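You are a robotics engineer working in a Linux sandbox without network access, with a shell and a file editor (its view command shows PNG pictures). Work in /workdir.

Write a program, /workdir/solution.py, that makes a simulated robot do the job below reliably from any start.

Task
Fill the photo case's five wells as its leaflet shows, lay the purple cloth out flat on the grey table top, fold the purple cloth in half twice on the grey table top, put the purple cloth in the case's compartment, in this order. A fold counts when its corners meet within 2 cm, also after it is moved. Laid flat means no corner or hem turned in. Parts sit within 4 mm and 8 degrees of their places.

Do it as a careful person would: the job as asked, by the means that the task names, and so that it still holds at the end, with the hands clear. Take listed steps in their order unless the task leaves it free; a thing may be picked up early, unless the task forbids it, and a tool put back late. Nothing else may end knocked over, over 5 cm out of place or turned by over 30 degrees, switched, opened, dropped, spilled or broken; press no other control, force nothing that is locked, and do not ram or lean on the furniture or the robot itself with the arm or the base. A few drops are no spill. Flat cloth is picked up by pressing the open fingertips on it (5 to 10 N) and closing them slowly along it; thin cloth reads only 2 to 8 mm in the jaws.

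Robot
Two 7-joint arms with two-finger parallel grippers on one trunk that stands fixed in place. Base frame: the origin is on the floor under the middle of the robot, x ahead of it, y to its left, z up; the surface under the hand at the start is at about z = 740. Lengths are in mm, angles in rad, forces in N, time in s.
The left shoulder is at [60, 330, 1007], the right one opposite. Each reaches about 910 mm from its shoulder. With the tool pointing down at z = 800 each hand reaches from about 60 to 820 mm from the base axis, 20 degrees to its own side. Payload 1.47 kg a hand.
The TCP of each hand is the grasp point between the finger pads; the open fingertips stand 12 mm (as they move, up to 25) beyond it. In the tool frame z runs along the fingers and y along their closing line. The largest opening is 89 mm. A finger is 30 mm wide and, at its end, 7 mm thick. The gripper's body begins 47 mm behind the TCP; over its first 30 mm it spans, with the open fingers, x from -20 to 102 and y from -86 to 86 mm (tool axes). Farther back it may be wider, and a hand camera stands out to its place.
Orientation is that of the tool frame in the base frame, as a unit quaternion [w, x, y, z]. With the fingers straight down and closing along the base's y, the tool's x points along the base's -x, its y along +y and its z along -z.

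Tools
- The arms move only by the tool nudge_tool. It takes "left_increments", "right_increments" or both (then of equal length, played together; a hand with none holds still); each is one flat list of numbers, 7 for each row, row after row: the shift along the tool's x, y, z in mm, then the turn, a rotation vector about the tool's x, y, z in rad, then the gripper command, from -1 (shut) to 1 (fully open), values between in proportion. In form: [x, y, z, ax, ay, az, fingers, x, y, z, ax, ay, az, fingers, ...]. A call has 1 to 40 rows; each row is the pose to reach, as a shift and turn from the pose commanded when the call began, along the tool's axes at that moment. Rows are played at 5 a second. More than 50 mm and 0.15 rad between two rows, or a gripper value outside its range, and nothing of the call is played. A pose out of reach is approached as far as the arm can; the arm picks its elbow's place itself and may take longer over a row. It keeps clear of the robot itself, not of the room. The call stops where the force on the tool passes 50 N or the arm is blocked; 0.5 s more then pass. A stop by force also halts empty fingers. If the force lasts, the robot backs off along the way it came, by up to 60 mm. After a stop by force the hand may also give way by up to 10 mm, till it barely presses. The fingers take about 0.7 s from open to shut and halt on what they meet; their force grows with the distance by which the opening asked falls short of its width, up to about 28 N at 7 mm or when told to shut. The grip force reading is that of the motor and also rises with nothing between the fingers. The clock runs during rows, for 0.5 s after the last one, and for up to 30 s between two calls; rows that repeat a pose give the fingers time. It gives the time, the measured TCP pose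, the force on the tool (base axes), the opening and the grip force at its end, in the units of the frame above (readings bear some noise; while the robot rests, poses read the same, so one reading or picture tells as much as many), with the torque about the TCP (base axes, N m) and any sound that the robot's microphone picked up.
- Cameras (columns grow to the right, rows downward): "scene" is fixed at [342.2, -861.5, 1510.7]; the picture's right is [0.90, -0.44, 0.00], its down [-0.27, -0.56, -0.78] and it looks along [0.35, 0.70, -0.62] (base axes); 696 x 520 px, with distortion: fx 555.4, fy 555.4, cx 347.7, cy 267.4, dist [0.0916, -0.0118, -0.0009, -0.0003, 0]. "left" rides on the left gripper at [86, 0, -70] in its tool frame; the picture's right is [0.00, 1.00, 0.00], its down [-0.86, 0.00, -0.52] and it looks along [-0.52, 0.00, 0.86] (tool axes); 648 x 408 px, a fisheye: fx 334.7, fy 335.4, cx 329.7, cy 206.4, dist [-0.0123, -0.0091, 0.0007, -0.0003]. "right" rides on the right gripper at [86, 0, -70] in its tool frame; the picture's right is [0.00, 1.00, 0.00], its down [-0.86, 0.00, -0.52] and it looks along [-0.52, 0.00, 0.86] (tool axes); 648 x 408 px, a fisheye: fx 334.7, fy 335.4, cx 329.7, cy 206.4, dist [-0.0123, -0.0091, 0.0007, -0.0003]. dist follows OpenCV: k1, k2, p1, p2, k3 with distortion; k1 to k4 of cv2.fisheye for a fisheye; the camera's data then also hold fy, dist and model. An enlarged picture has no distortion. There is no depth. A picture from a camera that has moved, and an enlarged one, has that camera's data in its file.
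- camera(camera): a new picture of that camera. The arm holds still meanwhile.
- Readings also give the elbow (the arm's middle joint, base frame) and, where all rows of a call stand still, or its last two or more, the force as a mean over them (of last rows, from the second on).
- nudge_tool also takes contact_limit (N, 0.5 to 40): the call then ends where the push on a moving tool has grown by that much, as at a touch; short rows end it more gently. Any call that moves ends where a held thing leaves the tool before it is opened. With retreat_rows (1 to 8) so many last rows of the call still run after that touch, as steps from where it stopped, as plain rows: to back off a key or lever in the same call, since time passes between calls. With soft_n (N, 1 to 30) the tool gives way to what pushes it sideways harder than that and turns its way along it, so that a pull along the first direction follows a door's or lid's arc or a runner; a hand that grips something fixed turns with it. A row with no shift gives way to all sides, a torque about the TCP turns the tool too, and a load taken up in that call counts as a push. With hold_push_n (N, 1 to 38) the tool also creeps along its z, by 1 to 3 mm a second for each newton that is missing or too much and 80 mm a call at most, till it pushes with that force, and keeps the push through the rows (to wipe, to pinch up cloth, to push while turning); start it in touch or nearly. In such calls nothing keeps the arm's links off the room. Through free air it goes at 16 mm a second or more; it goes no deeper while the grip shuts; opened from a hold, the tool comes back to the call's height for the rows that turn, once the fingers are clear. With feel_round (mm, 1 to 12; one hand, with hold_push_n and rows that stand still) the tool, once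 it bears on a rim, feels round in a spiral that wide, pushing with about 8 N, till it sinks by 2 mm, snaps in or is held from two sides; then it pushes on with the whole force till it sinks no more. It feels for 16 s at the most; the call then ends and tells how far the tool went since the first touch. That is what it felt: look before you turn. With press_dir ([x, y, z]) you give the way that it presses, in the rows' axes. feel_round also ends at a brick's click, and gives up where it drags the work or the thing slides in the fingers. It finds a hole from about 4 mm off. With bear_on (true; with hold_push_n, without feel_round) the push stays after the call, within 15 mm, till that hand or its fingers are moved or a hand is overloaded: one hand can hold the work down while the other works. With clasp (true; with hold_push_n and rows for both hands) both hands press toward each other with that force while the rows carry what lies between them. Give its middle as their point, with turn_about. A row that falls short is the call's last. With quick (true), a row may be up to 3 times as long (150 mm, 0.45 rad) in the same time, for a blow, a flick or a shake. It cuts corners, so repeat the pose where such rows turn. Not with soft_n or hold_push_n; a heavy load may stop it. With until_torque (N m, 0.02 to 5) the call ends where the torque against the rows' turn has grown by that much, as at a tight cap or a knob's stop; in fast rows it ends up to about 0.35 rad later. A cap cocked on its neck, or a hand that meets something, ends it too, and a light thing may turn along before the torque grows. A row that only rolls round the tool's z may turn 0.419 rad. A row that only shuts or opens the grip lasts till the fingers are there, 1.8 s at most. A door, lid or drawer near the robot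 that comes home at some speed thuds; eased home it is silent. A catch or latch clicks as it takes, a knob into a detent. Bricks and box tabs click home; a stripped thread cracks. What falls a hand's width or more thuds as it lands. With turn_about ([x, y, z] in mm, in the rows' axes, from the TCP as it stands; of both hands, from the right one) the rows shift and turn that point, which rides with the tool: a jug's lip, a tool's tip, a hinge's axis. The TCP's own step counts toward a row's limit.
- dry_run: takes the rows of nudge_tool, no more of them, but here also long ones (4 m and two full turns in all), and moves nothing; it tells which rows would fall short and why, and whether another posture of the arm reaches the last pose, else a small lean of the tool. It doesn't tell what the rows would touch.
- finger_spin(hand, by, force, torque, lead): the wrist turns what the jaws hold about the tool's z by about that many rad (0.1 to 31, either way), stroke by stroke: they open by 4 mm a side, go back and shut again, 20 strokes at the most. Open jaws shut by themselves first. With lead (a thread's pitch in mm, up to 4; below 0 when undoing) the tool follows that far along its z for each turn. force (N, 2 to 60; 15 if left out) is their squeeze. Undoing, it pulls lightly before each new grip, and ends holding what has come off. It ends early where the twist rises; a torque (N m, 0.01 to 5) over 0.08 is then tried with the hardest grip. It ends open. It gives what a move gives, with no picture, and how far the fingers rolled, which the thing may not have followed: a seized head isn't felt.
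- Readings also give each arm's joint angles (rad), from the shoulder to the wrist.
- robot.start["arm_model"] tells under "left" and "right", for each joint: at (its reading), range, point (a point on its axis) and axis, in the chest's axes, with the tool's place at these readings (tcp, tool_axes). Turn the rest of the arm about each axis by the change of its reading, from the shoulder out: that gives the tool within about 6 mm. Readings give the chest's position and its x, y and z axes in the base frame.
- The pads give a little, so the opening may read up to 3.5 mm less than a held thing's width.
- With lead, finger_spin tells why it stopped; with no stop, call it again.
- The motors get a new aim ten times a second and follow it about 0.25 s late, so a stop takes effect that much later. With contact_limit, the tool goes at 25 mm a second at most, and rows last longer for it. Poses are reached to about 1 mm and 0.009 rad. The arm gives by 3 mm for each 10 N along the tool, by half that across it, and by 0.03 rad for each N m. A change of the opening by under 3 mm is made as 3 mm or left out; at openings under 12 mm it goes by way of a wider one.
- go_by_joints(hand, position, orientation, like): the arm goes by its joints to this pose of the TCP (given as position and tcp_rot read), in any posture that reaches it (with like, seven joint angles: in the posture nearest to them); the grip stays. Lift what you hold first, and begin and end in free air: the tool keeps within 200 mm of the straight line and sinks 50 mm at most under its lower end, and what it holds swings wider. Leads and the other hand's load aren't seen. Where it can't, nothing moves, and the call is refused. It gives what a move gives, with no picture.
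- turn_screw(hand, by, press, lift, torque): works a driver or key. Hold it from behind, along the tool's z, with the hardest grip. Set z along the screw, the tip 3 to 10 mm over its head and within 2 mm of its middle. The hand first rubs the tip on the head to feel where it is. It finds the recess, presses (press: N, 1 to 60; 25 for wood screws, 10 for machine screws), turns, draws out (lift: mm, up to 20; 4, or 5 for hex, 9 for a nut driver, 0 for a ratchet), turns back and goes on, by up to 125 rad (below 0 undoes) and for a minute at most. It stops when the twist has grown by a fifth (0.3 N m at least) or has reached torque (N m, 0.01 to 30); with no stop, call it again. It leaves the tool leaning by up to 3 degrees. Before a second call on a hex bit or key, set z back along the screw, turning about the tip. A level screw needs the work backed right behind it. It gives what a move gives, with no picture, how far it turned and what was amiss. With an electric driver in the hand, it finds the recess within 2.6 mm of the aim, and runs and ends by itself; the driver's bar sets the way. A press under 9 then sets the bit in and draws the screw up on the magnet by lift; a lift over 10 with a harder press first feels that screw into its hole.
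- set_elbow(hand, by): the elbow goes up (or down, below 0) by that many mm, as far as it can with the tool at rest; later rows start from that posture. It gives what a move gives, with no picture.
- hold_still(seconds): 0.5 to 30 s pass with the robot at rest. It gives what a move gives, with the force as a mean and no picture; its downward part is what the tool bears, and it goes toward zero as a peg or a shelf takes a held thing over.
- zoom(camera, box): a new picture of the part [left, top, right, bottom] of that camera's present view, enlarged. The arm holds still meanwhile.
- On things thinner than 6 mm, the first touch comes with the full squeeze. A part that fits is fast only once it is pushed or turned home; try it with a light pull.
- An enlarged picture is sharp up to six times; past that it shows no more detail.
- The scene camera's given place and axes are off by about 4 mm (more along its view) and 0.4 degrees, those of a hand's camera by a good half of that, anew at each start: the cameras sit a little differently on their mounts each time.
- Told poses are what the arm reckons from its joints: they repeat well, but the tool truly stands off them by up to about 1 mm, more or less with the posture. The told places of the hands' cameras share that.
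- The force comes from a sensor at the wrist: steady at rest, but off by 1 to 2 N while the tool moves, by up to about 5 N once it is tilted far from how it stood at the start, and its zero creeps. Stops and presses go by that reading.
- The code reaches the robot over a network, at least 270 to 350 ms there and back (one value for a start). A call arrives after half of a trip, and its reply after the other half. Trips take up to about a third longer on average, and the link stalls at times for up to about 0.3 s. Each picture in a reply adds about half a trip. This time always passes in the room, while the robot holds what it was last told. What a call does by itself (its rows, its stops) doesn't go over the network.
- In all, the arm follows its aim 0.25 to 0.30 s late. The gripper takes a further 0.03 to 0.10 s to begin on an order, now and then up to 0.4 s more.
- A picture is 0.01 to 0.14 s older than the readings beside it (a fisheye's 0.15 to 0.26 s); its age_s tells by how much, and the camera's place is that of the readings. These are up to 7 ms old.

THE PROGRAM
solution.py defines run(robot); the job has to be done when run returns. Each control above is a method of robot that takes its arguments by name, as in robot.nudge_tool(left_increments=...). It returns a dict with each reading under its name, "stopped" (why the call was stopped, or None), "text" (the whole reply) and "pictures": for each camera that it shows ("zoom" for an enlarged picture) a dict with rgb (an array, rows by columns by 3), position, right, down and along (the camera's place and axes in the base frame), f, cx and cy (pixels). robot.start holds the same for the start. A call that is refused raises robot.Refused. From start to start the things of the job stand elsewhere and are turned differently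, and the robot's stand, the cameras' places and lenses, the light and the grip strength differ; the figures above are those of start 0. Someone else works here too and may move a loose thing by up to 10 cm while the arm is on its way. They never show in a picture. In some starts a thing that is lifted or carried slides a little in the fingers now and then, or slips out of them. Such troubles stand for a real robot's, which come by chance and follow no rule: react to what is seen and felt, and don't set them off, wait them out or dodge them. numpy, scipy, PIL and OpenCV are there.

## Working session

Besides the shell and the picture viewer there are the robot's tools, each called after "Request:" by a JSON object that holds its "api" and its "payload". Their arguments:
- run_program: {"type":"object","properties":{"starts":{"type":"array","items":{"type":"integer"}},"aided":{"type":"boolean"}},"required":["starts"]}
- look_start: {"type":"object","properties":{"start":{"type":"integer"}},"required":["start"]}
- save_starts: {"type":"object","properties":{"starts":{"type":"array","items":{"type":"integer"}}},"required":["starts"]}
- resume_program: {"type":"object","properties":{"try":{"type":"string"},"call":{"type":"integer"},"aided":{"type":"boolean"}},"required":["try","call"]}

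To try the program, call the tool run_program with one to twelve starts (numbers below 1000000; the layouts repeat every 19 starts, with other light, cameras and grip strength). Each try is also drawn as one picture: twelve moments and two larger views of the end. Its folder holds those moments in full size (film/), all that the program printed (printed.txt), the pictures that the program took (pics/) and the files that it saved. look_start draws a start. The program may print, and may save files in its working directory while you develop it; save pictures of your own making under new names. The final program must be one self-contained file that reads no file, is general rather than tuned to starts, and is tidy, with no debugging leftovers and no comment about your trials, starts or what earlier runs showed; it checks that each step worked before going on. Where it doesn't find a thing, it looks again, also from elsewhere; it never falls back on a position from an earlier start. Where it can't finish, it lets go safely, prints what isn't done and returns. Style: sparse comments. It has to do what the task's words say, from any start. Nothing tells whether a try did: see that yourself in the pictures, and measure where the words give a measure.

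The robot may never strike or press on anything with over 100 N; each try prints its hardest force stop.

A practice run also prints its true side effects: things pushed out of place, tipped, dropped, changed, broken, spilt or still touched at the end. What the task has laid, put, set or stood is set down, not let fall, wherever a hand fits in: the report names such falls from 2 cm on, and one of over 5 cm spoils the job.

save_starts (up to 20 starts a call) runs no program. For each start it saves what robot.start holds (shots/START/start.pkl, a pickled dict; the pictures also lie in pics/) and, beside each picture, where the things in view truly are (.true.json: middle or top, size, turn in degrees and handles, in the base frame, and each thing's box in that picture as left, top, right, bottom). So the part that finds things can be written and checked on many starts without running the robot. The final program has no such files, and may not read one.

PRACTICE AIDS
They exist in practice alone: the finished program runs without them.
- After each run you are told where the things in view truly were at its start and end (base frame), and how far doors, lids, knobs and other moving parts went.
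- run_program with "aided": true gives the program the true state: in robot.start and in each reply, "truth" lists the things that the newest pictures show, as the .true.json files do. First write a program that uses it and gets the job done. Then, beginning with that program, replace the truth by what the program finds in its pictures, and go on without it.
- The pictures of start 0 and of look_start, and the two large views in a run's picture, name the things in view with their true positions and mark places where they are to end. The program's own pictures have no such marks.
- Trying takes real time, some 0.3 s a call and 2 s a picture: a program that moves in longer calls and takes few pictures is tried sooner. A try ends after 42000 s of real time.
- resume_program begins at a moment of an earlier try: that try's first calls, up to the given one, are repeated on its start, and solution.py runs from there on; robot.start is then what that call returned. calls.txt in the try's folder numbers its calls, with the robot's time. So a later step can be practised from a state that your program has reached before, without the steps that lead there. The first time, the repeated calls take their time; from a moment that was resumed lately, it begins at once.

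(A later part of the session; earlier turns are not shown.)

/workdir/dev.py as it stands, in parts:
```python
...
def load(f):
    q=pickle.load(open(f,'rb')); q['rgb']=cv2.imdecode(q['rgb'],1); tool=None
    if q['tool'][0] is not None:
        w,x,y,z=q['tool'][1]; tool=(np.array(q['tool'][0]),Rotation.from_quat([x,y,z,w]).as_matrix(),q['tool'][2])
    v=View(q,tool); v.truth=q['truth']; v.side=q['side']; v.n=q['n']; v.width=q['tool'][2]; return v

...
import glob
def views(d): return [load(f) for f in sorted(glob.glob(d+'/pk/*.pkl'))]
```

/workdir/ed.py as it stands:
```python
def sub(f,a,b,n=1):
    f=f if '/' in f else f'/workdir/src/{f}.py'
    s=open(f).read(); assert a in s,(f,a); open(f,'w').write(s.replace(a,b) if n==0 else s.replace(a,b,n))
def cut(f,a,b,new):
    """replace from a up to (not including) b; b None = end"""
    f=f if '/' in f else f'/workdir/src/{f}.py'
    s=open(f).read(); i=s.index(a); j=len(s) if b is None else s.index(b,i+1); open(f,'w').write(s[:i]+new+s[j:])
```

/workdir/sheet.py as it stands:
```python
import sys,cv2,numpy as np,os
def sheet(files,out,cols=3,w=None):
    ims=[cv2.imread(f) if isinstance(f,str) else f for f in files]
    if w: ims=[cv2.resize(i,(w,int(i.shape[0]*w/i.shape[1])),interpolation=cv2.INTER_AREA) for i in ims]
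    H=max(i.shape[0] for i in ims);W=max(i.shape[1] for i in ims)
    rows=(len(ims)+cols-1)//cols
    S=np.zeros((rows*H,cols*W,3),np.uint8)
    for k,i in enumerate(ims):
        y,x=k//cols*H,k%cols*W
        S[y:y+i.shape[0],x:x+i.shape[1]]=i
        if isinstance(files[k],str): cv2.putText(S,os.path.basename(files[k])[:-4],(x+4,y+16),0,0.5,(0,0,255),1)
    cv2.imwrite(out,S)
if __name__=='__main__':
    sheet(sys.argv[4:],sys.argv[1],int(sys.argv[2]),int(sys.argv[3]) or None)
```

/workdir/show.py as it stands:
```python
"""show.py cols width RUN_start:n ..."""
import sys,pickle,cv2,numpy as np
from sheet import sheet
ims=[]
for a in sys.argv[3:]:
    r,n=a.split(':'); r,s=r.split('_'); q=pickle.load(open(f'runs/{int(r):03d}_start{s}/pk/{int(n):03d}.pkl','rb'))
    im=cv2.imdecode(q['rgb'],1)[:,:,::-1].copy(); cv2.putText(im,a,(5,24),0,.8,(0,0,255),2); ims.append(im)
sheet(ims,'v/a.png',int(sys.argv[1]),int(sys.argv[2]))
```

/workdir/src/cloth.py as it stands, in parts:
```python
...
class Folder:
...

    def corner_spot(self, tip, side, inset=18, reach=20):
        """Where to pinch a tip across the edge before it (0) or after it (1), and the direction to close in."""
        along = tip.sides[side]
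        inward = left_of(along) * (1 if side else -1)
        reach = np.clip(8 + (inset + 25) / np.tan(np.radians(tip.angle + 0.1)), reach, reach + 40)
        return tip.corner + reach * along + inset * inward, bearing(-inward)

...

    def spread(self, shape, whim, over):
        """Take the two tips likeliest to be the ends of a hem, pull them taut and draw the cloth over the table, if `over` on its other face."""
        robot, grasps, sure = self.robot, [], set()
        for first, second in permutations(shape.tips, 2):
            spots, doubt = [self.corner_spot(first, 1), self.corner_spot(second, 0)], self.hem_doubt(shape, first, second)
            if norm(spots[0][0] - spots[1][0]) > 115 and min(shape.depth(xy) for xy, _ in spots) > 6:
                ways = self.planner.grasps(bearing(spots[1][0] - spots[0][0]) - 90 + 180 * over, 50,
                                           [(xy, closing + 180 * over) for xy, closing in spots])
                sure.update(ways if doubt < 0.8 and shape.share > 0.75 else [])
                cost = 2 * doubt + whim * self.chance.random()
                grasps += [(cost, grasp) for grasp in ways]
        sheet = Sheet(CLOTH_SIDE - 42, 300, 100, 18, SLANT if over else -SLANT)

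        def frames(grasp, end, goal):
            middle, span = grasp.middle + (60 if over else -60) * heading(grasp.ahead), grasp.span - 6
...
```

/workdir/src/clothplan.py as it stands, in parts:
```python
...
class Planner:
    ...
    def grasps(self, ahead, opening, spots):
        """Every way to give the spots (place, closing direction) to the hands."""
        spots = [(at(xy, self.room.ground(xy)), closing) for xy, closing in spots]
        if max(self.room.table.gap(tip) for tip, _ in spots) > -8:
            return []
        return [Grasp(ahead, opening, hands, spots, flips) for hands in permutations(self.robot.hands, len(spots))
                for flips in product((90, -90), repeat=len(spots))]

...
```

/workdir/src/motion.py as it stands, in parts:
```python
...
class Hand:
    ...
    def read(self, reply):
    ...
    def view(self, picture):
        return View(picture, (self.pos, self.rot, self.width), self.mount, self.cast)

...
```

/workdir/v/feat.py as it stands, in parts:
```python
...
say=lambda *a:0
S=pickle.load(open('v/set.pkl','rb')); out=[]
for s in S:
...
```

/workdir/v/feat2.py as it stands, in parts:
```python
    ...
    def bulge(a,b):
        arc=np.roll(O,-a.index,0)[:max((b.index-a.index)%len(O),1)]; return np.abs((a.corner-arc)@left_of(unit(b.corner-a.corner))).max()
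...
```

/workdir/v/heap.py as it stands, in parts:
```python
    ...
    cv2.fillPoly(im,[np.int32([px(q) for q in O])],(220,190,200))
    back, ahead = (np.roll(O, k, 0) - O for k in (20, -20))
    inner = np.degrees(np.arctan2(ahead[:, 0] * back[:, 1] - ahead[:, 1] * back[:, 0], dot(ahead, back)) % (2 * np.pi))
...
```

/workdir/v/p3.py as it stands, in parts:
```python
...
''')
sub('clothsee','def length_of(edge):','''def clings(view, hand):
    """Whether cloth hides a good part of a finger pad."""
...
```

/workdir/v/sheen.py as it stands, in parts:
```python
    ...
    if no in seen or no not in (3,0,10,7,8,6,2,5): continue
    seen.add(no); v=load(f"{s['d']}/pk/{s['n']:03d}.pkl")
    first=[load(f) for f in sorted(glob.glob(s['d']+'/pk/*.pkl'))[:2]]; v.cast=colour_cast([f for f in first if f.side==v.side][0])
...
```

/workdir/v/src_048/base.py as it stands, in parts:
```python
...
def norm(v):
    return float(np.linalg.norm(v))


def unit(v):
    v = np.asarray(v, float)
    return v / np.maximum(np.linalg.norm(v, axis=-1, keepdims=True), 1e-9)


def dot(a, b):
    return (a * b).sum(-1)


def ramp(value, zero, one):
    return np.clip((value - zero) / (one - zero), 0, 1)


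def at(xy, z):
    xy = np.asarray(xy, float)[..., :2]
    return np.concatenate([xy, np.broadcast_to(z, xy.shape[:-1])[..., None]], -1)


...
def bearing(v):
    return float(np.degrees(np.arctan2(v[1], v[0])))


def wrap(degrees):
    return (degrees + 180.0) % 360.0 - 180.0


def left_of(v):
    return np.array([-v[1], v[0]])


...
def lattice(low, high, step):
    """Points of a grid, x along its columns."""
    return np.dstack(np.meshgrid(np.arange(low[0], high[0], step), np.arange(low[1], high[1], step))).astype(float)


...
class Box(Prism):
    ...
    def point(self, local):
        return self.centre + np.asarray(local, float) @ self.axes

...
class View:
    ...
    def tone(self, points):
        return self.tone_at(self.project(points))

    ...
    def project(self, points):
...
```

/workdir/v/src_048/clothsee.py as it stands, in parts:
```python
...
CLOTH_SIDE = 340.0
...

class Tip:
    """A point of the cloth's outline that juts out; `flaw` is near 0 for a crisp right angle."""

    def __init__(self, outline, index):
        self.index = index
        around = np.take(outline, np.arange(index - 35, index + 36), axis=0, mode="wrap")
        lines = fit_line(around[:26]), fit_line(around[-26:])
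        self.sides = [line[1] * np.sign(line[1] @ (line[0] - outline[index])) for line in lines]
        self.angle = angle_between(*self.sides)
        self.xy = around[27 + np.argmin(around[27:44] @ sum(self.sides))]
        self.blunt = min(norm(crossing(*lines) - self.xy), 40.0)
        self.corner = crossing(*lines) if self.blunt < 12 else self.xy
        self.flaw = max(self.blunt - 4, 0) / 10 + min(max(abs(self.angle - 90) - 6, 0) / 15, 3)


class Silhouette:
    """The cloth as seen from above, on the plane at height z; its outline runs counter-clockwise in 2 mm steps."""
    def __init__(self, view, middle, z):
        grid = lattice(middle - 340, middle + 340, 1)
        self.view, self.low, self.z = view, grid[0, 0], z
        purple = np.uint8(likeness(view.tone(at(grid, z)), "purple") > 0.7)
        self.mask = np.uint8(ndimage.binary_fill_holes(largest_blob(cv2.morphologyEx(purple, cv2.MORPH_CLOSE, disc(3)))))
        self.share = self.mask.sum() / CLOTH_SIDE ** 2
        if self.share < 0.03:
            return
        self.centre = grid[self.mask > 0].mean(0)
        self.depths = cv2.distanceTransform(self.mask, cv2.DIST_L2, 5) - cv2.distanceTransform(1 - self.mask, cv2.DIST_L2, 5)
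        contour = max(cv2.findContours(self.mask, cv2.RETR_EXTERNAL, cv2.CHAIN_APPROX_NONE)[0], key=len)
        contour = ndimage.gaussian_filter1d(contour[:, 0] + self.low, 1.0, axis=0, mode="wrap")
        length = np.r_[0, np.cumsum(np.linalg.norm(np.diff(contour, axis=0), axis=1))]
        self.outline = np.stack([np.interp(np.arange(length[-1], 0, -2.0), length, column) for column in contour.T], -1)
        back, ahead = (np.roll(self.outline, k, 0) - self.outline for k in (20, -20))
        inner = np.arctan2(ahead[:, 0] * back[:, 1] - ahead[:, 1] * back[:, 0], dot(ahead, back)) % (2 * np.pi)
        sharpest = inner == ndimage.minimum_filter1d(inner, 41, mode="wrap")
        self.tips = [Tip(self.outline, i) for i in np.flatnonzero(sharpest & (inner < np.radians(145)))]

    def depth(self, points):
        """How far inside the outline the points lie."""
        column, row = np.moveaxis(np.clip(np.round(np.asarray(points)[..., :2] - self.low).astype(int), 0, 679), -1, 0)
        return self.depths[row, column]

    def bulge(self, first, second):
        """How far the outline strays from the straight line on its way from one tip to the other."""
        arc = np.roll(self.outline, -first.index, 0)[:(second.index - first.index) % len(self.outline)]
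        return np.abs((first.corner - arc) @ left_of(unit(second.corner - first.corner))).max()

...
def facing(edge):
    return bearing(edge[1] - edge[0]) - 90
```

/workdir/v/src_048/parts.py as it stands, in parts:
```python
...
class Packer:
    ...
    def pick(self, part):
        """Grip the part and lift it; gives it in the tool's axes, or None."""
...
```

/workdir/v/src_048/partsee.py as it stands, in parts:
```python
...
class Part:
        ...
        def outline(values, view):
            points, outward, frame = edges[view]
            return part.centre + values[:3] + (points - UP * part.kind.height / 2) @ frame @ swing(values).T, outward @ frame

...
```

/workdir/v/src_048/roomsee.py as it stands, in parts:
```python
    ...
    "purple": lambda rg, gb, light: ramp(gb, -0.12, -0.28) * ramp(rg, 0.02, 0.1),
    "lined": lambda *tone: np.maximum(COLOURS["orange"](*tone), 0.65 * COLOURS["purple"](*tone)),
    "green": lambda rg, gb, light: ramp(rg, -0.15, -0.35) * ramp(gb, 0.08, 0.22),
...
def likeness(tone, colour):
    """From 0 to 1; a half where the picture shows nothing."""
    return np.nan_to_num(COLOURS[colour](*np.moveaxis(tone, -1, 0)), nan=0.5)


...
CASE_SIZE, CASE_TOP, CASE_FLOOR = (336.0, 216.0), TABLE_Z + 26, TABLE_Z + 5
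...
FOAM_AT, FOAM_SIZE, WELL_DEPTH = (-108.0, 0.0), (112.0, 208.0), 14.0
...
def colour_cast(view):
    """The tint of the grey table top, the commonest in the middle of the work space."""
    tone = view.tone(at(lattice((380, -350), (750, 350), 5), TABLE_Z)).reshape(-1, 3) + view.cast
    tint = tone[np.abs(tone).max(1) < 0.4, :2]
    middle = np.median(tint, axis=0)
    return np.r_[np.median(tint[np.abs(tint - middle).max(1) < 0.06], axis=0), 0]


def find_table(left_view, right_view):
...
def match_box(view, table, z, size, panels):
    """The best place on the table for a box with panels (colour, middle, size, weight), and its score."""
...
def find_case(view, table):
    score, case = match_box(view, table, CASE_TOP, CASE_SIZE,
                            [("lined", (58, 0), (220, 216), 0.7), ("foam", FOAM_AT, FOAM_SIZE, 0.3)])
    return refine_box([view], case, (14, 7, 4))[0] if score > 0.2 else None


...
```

View /workdir/v/a.png

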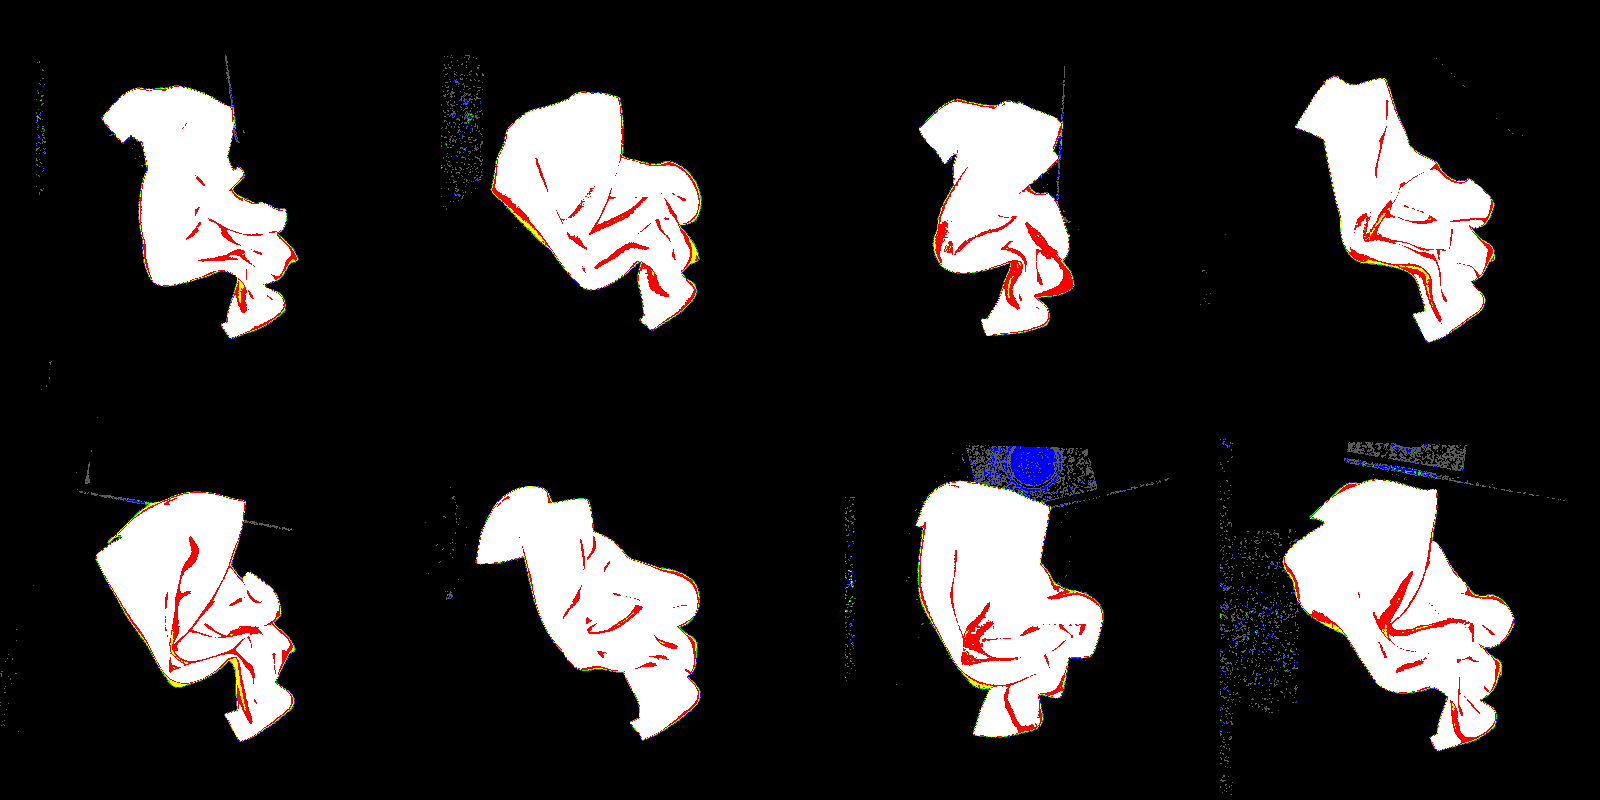

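```bash
cd /workdir && cp -r src v/src_053 && cat ed.py && cat > v/p60.py <<'EOF'
from ed import *
sub('roomsee','''    "lined":''','''    "sheen": lambda rg, gb, light: ramp(rg - gb, 0.13, 0.23) * ramp(rg, 0.01, 0.05) * ramp(gb, -0.03, -0.08),
    "lined":''')
cut('clothsee','class Tip:','        self.index = index','''class Tip:
    """A bend in the cloth's outline, outward or as a notch; `flaw` is near 0 for a crisp corner."""

    def __init__(self, outline, index, notch):
''')
sub('clothsee','        self.index = index\n','        self.index, self.notch = index, notch\n')
sub('clothsee','self.flaw = max(self.blunt - 4, 0) / 10 + min(max(abs(self.angle - 90) - 6, 0) / 15, 3)',
 'self.flaw = min(max(self.blunt - 4, 0) / 10 + max(abs(self.angle - 90) - 6, 0) / 15 + 4 * notch, 4)')
sub('clothsee','''        purple = np.uint8(likeness(view.tone(at(grid, z)), "purple") > 0.7)''','''        purple = np.uint8(likeness(view.tone(at(grid, z)), "sheen") > 0.7)''')
cut('clothsee','        back, ahead = (np.roll','    def depth(','''        bend = self.bends(20)
        self.tips = [Tip(self.outline, i, sign < 0) for sign in (1, -1)
                     for i in np.flatnonzero((sign * bend == ndimage.maximum_filter1d(sign * bend, 41, mode="wrap")) & (sign * bend > 35))]

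    def bends(self, steps):
        """The degrees by which the outline turns left at each of its points, between chords of that many steps."""
        back, ahead = self.outline - np.roll(self.outline, steps, 0), np.roll(self.outline, -steps, 0) - self.outline
        return np.degrees(np.arctan2(dot(left_of(back.T).T, ahead), dot(back, ahead)))

    def between(self, first, second):
        return np.arange(first.index, first.index + (second.index - first.index) % len(self.outline)) % len(self.outline)

    def roughness(self, xy):
        """How much the shading varies on the cloth round that point: near 0 on a smooth sheet, 1 or more on a bunch."""
        grid = lattice(xy - 28, xy + 28, 1)
        slope = ndimage.gaussian_gradient_magnitude(np.nan_to_num(self.view.tone(at(grid, self.z))[..., 2]), 1.2)
        inside = self.depth(grid) > 5
        return 4 * ramp(slope[inside], 0.008, 0.048).sum() / (inside.sum() + 1)

''')
sub('clothsee','''        arc = np.roll(self.outline, -first.index, 0)[:(second.index - first.index) % len(self.outline)]
''','''        arc = self.outline[self.between(first, second)]
''')
cut('cloth','    def corner_spot(','    def spread(','''    def corner_spot(self, tip, side, inset=18):
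        """Where to pinch a tip across the edge before it (0) or after it (1), and the direction to close in."""
        along = tip.sides[side]
        inward = left_of(along) * (1 if side else -1)
        reach = 30 if tip.notch else np.clip(8 + (inset + 25) / np.tan(np.radians(tip.angle + 0.1)), 20, 60)
        return tip.corner + reach * along + inset * inward, bearing(-inward)

    def hems(self, shape):
        """Pairs of pinches (place, closing direction) that may hold one hem, each with a doubt that is near 0 for a whole, plain one."""
        frills = np.abs(shape.bends(6))
        for pair in permutations(shape.tips, 2):
            first, second = pair
            length = norm(first.corner - second.corner)
            again = [thick for tip in pair for xy, thick in self.last_held if norm(tip.xy - xy) < 60]
            doubt = (shape.share < 0.8) * (0.35 * len(again) + sum(again) + 1.7 * (len(again) > 1))
            spots = [self.corner_spot(first, 1), self.corner_spot(second, 0)]
            yield (doubt + max((length - CLOTH_SIDE - 8) / 10, (CLOTH_SIDE - 10 - length) / 45, 0) + 0.35 * (first.flaw + second.flaw)
                   + min(shape.bulge(*pair) / 12, 5) + 1.4 * sum(shape.roughness(xy) for xy, _ in spots)), spots
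            if shape.share < 0.3 and not (first.notch or second.notch):
                # In a heap the folds make smooth outlines, and a gathered hem a frilly one.
                spots = [(tip.xy + 24 * unit(sum(tip.sides)), facing([first.xy, second.xy])) for tip in pair]
                yield doubt + 8 - frills[shape.between(*pair)].mean() / 6, spots

''')
cut('cloth','        for first, second in permutations(shape.tips, 2):\n            spots, doubt','                ways = self.planner.grasps(bearing(spots[1][0]','''        for doubt, spots in self.hems(shape):
            if norm(spots[0][0] - spots[1][0]) > 88 and min(shape.depth(xy) for xy, _ in spots) > 6:
''')
EOF
PYTHONPATH=. python3 v/p60.py && cat > v/pick.py <<'EOF'
"""pick.py 'cond' cols: the best two pinch pairs by the present rules"""
exec(open('dev.py').read())
say=lambda *a:0
S=[s for s in pickle.load(open('v/set.pkl','rb')) if eval(sys.argv[1],globals(),dict(dict(next=0),**s))]; Z=300; cols=int(sys.argv[2]); T=[]; f=Folder(None,None); good=[]
for s in S:
    v=load(f"{s['d']}/pk/{s['n']:03d}.pkl"); first=[load(g) for g in sorted(glob.glob(s['d']+'/pk/*.pkl'))[:2]]; v.cast=colour_cast([g for g in first if g.side==v.side][0])
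    sh=Silhouette(v,s['c'],742); H=sorted([h for h in f.hems(sh) if norm(h[1][0][0]-h[1][1][0])>88 and min(sh.depth(xy) for xy,_ in h[1])>6],key=lambda h:h[0])
    if not H: continue
    c=s['c']; r=220; g=np.linspace(r,-r,2*Z); P=at(np.dstack(np.meshgrid(c[0]+g,c[1]+g,indexing='ij')),742)
    im=cv2.remap(v.rgb[:,:,::-1].copy(),np.float32(v.project(P)),None,cv2.INTER_LINEAR); im=cv2.resize(np.uint8(255*(im/255)**0.7),(Z,Z),interpolation=cv2.INTER_AREA)
    px=lambda q:(int(Z/2*(1-(q[1]-c[1])/r)),int(Z/2*(1-(q[0]-c[0])/r)))
    for i,q in enumerate(s['C']): cv2.circle(im,px(q),2,(0,255,0),-1); cv2.putText(im,str(i),np.add(px(q),[3,-3]),0,.4,(0,160,0),1)
    for h,col,rad in zip(H,((0,0,255),(0,255,255)),(5,9)):
        for xy,_ in h[1]: cv2.circle(im,px(xy),rad,col,2 if rad<6 else 1)
    cv2.putText(im,f"{s['d'][6:8]}_{s['d'].split('start')[-1]}:{s['n']} {[round(float(h[0]),1) for h in H[:3]]} {norm(H[0][1][0][0]-H[0][1][1][0]):.0f}",(2,12),0,.42,(0,0,255),1); T.append(im)
    good.append([round(norm(xy-s['C'][k,:2])) for (xy,_),k in zip(H[0][1],(1,0))])
print(len(good),sum(max(g)<45 for g in good)); T=[t for t,g in zip(T,good) if len(sys.argv)<4 or max(g)>=45][:24]
T+=[0*T[0]]*(-len(T)%cols); cv2.imwrite('v/a.png',np.vstack([np.hstack(T[i:i+cols]) for i in range(0,len(T),cols)]))
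EOF
python3 v/pick.py 'k==0' 4 bad
```

```text
def sub(f,a,b,n=1):
    f=f if '/' in f else f'/workdir/src/{f}.py'
    s=open(f).read(); assert a in s,(f,a); open(f,'w').write(s.replace(a,b) if n==0 else s.replace(a,b,n))
def cut(f,a,b,new):
    """replace from a up to (not including) b; b None = end"""
    f=f if '/' in f else f'/workdir/src/{f}.py'
    s=open(f).read(); i=s.index(a); j=len(s) if b is None else s.index(b,i+1); open(f,'w').write(s[:i]+new+s[j:])
41 27
```

View /workdir/v/a.png

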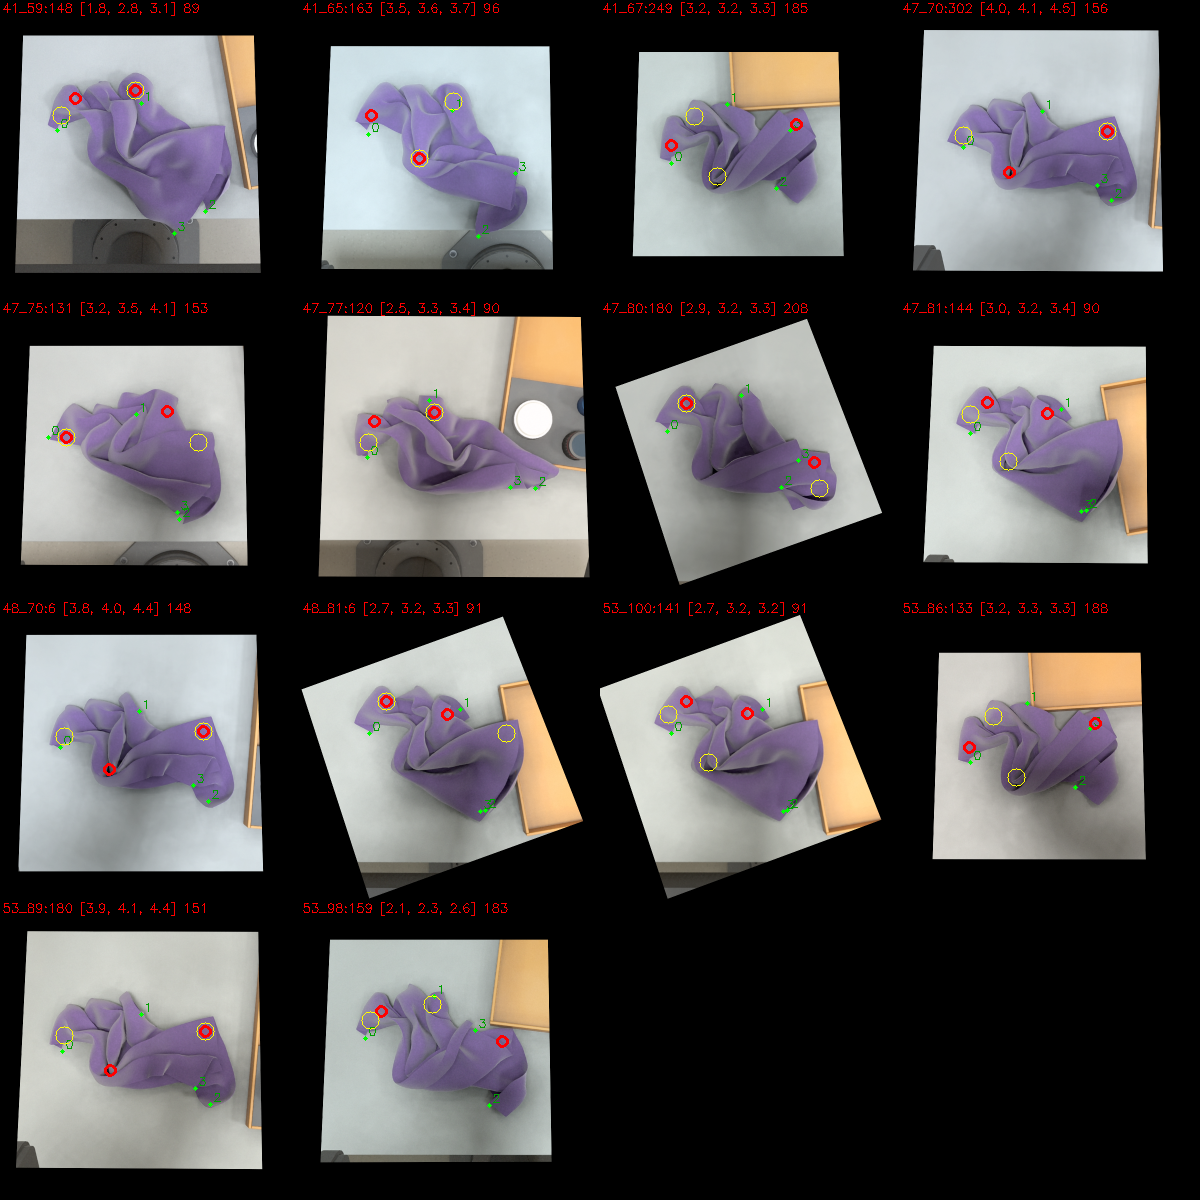

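```bash
cd /workdir && cat > v/p61.py <<'EOF'
from ed import *
cut('cloth','                spots = [(tip.xy + 24','    def spread(','''                arc = shape.between(*pair)
                yield (doubt + 3.5 - frills[arc].mean() / 9 + abs(2 * len(arc) - 0.58 * CLOTH_SIDE) / 70 + (first.angle + second.angle) / 100
                       + shape.bulge(*pair) / 80), [(tip.xy + 21 * unit(sum(tip.sides)), facing([first.xy, second.xy])) for tip in pair]

''')
sub('cloth','spots[1][0]) > 88','spots[1][0]) > 80'); sub('v/pick.py','>88','>80')
EOF
PYTHONPATH=. python3 v/p61.py; python3 v/pick.py 'k==0' 4 bad
```

```text
41 33
```

View /workdir/v/a.png

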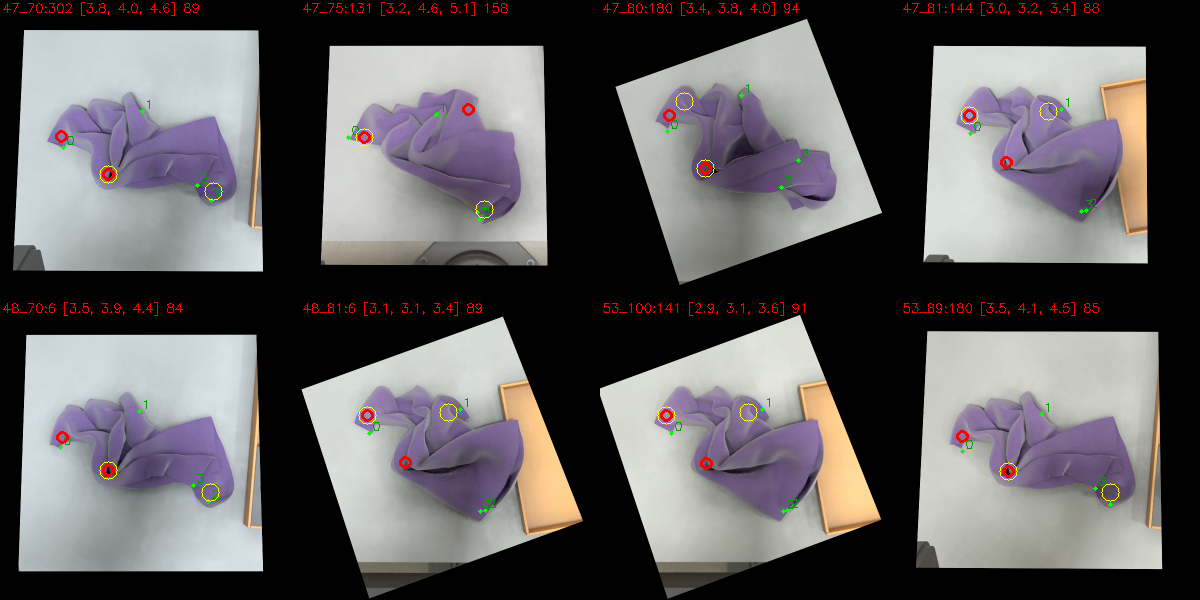

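```bash
cd /workdir && cat > v/p62.py <<'EOF'
from ed import *
sub('cloth','frills = np.abs(shape.bends(6))','frills = np.maximum(shape.bends(6), 0)')
sub('cloth','frills[arc].mean() / 9','frills[arc].mean() / 6')
sub('cloth','tip.xy + 21 * unit(sum(tip.sides))','tip.inside')
sub('clothsee','        self.blunt = min(','        self.inside = around[35] + 22 * unit(around.mean(0) - around[35])\n        self.blunt = min(')
EOF
PYTHONPATH=. python3 v/p62.py; python3 v/pick.py 'k==0' 4 bad; python3 v/pick.py "'053' in d and 0<k<7 and share<80 and not fold and int(d.split('start')[1]) in (86,91,92,93,95,98,102)" 6
```

```text
41 41
25 1Traceback (most recent call last):
  File "/workdir/v/pick.py", line 18, in <module>
    T+=[0*T[0]]*(-len(T)%cols); cv2.imwrite('v/a.png',np.vstack([np.hstack(T[i:i+cols]) for i in range(0,len(T),cols)]))
          ~^^^
IndexError: list index out of range
```

View /workdir/v/a.png

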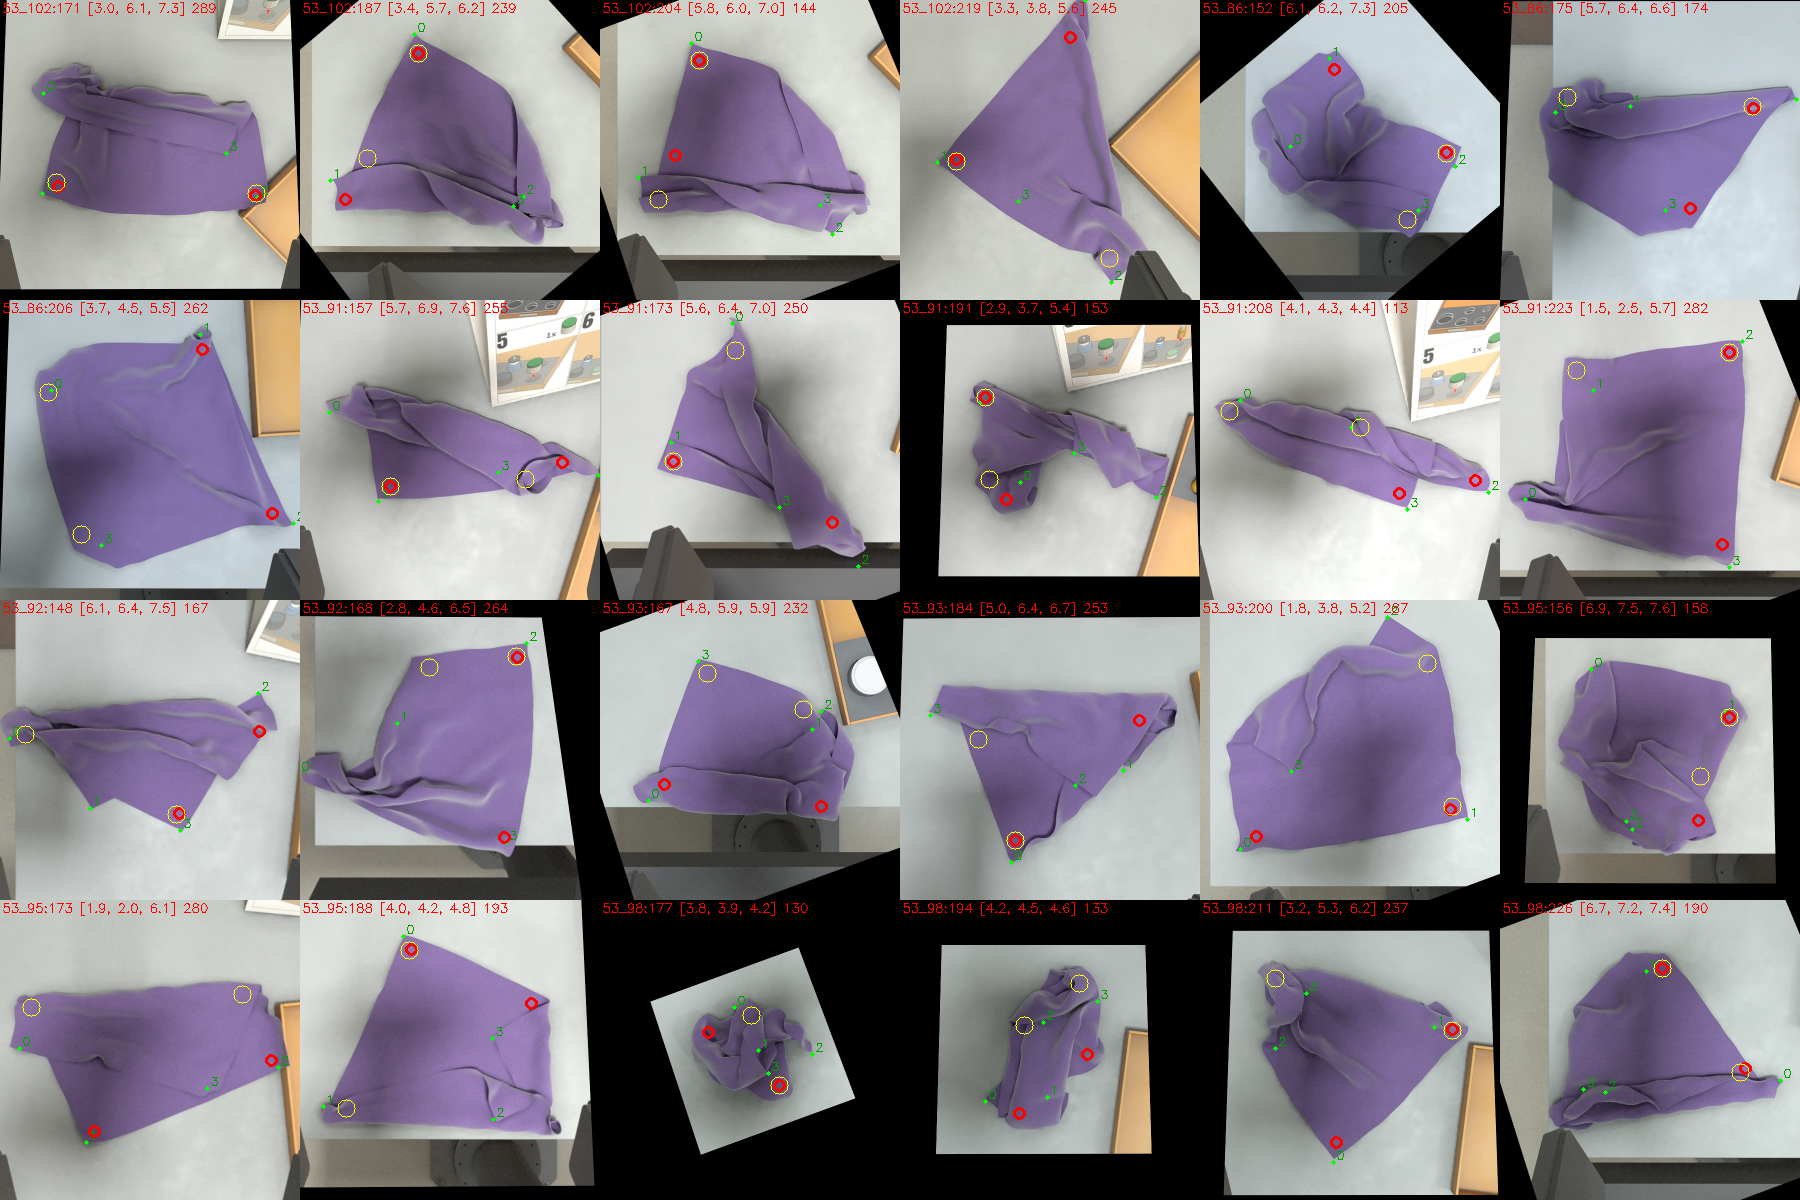

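```bash
cd /workdir
for s in "053_start87 238 247" "053_start89 266 275" "053_start93 264 272"; do ./lx $s 250 | grep -v '^\[[0-9]*\] \(camera\|zoom\)' | sed 's/ q\[[^]]*\]//g'; echo; done; grep -n -B3 -A14 'def pinch' v/src_048/cloth.py | head -50
```

```text
[238] {left: 15,right: 15,contact_limit: 5} t=553 L[481,157,769] F[-0.4,-0.1,1.2] w47 R[354,119,765] F[-0.5,0.5,0.5] w47 !! ["stopped in row 15 (left hand): touch
[239] {left: 9,right: 9,hold_push_n: 8} t=561 L[481,156,769] F[-0.2,-0.2,8.9] w45 R[355,121,766] F[-0.1,-0.6,8.1] w2.4
[240] {right: 4} t=563 R[357,121,796] F[-0.5,0.5,0.4] w2.4
[241] {left: 9,hold_push_n: 8} t=571 L[481,156,770] F[0,0.6,8.3] w5.3
  pinched [5.3,2.4]
   true [[450,304,746],[445,307,745],[534,12,744],[530,12,746]] 0.45 787 d [6,308,4,303,304,307]
[242] {left: 3,right: 3} t=573 L[479,157,796] F[-0.2,-0.9,0.1] w2 R[353,120,797] F[-0.2,0.6,0.3] w2.4
  lifted [2,2.4]
[243] {left: 7,right: 7,contact_limit: 5} t=575 L[480,158,777] F[-0.1,-0.8,-0.1] w2 R[353,121,778] F[-0.2,0.5,0.6] w2.4 !! ["stopped in row 7 (right hand): touch
[244] {left: 10,right: 10,hold_push_n: 8} t=579 L[478,156,768] F[-0.2,0,7.7] w48 R[353,121,764] F[-1.1,-0.3,7.3] w48
[245] {left: 2,right: 2} t=580 L[478,156,768] F[-0.1,-0.1,7.6] w48 R[353,121,764] F[-1.1,-0.3,7.5] w48
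[246] {left: 4,right: 4} t=582 L[485,158,833] F[-0.1,-0.3,0.2] w47 R[352,120,830] F[-0.3,0.4,0.3] w47

[266] {left: 20,right: 20} t=598 L[340,164,884] F[0.7,-0.1,0] w54 R[453,63,866] F[0,0.9,0.4] w43
[267] {left: 5,right: 5} t=600 L[337,167,833] F[0.5,-0.2,0] w49 R[465,132,834] F[0.1,0.5,0.1] w46
  match 0 939
[269] {right: 15,left: 15,contact_limit: 5} t=605 L[338,167,765] F[0.7,-0.1,0.7] w47 R[465,133,767] F[-0.1,0.4,1.1] w46 !! ["stopped in row 15 (left hand): touch
[270] {right: 9,left: 9,hold_push_n: 8} t=609 L[339,165,766] F[-1.3,-0.6,10] w3.2 R[466,134,767] F[0.1,0.2,6.9] w47
[271] {left: 4} t=610 L[342,165,798] F[1.7,-0.3,-0.8] w3.2
[272] {right: 9,hold_push_n: 8} t=618 R[466,135,769] F[-1.2,-0.1,8.4] w6.8
  pinched [6.8,3.2]
   true [[520,277,741],[515,280,741],[440,-12,741],[441,-11,741]] 0.44 789 d [6,301,1,299,300,300]
[273] {right: 3,left: 3} t=620 L[337,167,797] F[0.7,0,-0.2] w3.2 R[463,131,794] F[-0.1,0.6,0] w6.4
  lifted [6.4,3.2]
[274] {right: 22,left: 22} t=625 L[367,38,801] F[0.5,-0.1,0.9] w3.2 R[498,73,801] F[-0.3,0.5,-0.2] w6.4
  w [6.4,3.2]
   true [[478,229,742],[476,227,741],[477,220,741],[482,209,741]] 0.24 798 d [3,7,12,20,9,19]
[275] {right: 11,left: 11,contact_limit: 6} t=628 L[373,0,776] F[1.2,0.3,1.5] w3.2 R[508,34,774] F[-1.4,0.1,0.4] w6.4

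  match 14 936
[265] {left: 15,right: 15,contact_limit: 5} t=615 L[485,205,768] F[-0.1,0.5,1.7] w48 R[356,166,765] F[0.2,0.3,0.4] w46 !! ["stopped in row 15 (left hand): touch
[266] {left: 9,right: 9,hold_push_n: 8} t=619 L[486,204,768] F[-0.8,0.5,8.8] w45 R[357,168,766] F[1.1,0.9,7.7] w2.1
[267] {right: 4} t=620 R[359,167,795] F[1.6,0.6,-1.1] w2.1
[268] {left: 9,hold_push_n: 8} t=624 L[486,203,769] F[-0.4,-0.1,7.7] w2.1
  pinched [2.1,2.1]
   true [[454,354,741],[541,66,741],[541,70,741],[456,354,744]] 0.44 786 d [301,4,296,4,297,300]
[269] {left: 3,right: 3} t=626 L[483,205,797] F[-0.2,0.6,0.5] w2.1 R[355,166,797] F[0.2,0.2,-0.3] w2.1
  lifted [2.1,2.1]
[270] {left: 7,right: 7,contact_limit: 5} t=628 L[485,204,770] F[-0.5,0.3,0.9] w2.1 R[355,166,767] F[0.6,0.2,0.9] w2.1 !! ["stopped in row 7 (left hand): touch
[271] {left: 10,right: 10,hold_push_n: 8} t=632 L[484,203,767] F[-0.7,0.7,8.1] w48 R[355,168,764] F[-0.3,0.1,7.1] w48
[272] {left: 2,right: 2} t=633 L[484,203,767] F[-0.8,0.7,8.1] w48 R[355,168,764] F[-0.2,0.1,7.2] w48

87-        openings = [opening] * 3 + [*np.arange(opening - 8, max(last + 2, 14), -8), last, last]
88-        self.robot.play({hand: [(hand.pos, hand.rot, width) for width in openings] for hand in hands}, hold_push_n=PINCH_FORCE)
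89-
90:    def pinch(self, grasp, route, shape=None, double=False):
91-        """Pinch the cloth up and try the hold. Of two layers the lower one would slip out if the jaws shut while pressing."""
92-        robot, opening = self.robot, grasp.opening
93-        if self.touch(grasp, route, shape):
94-            self.gather(route, opening, self.TENT[0] if double else 0)
95-            if double:
96-                robot.play({hand: [(hand.pos + self.TENT[1] * UP, hand.rot, width) for width in (hand.opening,) * 3 + (0,) * 4] for hand in route})
97-            say("  pinched", [hand.width for hand in route])
98-            Spy.me.cloth()
99-            if all(map(holds_cloth, route)) and robot.follow(above(route, 18), speed=90) and all(map(holds_cloth, route)):
100-                say("  lifted", [hand.width for hand in route])
101-                if not double or min(hand.width for hand in route) > THIN_RIDGE:
102-                    return True
103-            self.unpinch(grasp, route, double)
104-        return False
```

```bash
cd /workdir && cat > v/case.py <<'EOF'
exec(open('dev.py').read())
import re
T=[]
for d,ns in (('053_start91',range(460,480)),('053_start93',range(412,430)),('053_start89',range(300,310)),('053_start98',range(460,470))):
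    d='runs/'+d; first=[load(g) for g in sorted(glob.glob(d+'/pk/*.pkl'))[:2]]
    for g in first: g.cast=colour_cast(g)
    table=find_table(*first); c0=find_case(first[1],table)
    for n in ns:
        if not os.path.exists(f'{d}/pk/{n:03d}.pkl'): continue
        v=load(f'{d}/pk/{n:03d}.pkl')
        if v.model!='fisheye' or v.origin[2]<1100: continue
        v.cast=[g for g in first if g.side==v.side][0].cast
        score,case=match_box(v, table, CASE_TOP, CASE_SIZE,[("lined", (58, 0), (220, 216), 0.7), ("foam", FOAM_AT, FOAM_SIZE, 0.3)])
        fo=v.tone(at(c0.point(np.add(FOAM_AT,lattice((-50,-100),(50,100),4))),766)).reshape(-1,3); co=v.tone(at(c0.point(np.add((58,0),lattice((-110,-108),(110,108),4))),766)).reshape(-1,3)
        print(d,n,round(score,2),(case.centre-c0.centre).round(),round(wrap(case.yaw-c0.yaw)),'foam',likeness(fo,'foam').mean().round(2),np.nanmedian(fo,0).round(2),'lined',likeness(co,'lined').mean().round(2)); 
        if len(T)<4 and n%2: T.append(v.rgb[:,:,::-1])
cv2.imwrite('v/a.png',np.hstack(T[:3]))
EOF
python3 v/case.py
```

```text
runs/053_start91 462 0.24 [-2.  2.] -1 foam 0.68 [-0.   -0.04 -0.48] lined 0.62
runs/053_start91 467 0.15 [-2.  2.] -1 foam 0.66 [-0.   -0.04 -0.73] lined 0.55
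runs/053_start91 469 0.11 [3. 2.] -1 foam 0.69 [-0.   -0.04 -0.54] lined 0.52
runs/053_start91 471 0.13 [ 3. -3.] -1 foam 0.65 [ 0.01 -0.01 -0.97] lined 0.56
runs/053_start93 413 -0.03 [8. 3.] 0 foam 0.14 [-0.   -0.04 -0.13] lined 0.61
runs/053_start93 417 0.21 [3. 3.] 0 foam 0.48 [-0.   -0.04 -0.31] lined 0.64
runs/053_start93 419 -0.1 [133.  28.] 180 foam 0.03 [-0.   -0.04 -0.01] lined 0.62
runs/053_start93 421 -0.0 [-132.  483.] 171 foam 0.03 [-0.   -0.04 -0.02] lined 0.63
runs/053_start89 302 0.15 [ 6. -2.] 2 foam 0.39 [-0.   -0.04 -0.28] lined 0.62
runs/053_start89 306 0.32 [ 1. -2.] 2 foam 0.68 [-0.   -0.04 -0.48] lined 0.65
runs/053_start98 461 0.63 [  4. -40.] 20 foam 0.45 [ 0.01 -0.02 -0.41] lined 0.74
runs/053_start98 466 0.59 [ -1. -35.] 20 foam 0.46 [ 0.01 -0.02 -0.49] lined 0.72
runs/053_start98 469 0.58 [ -1. -35.] 20 foam 0.45 [ 0.01 -0.03 -0.44] lined 0.72
```

```bash
cd /workdir && python3 show.py 3 560 53_93:413 53_93:419 53_93:421 53_91:467 53_98:461 53_98:466
```

```text
(no output)
```

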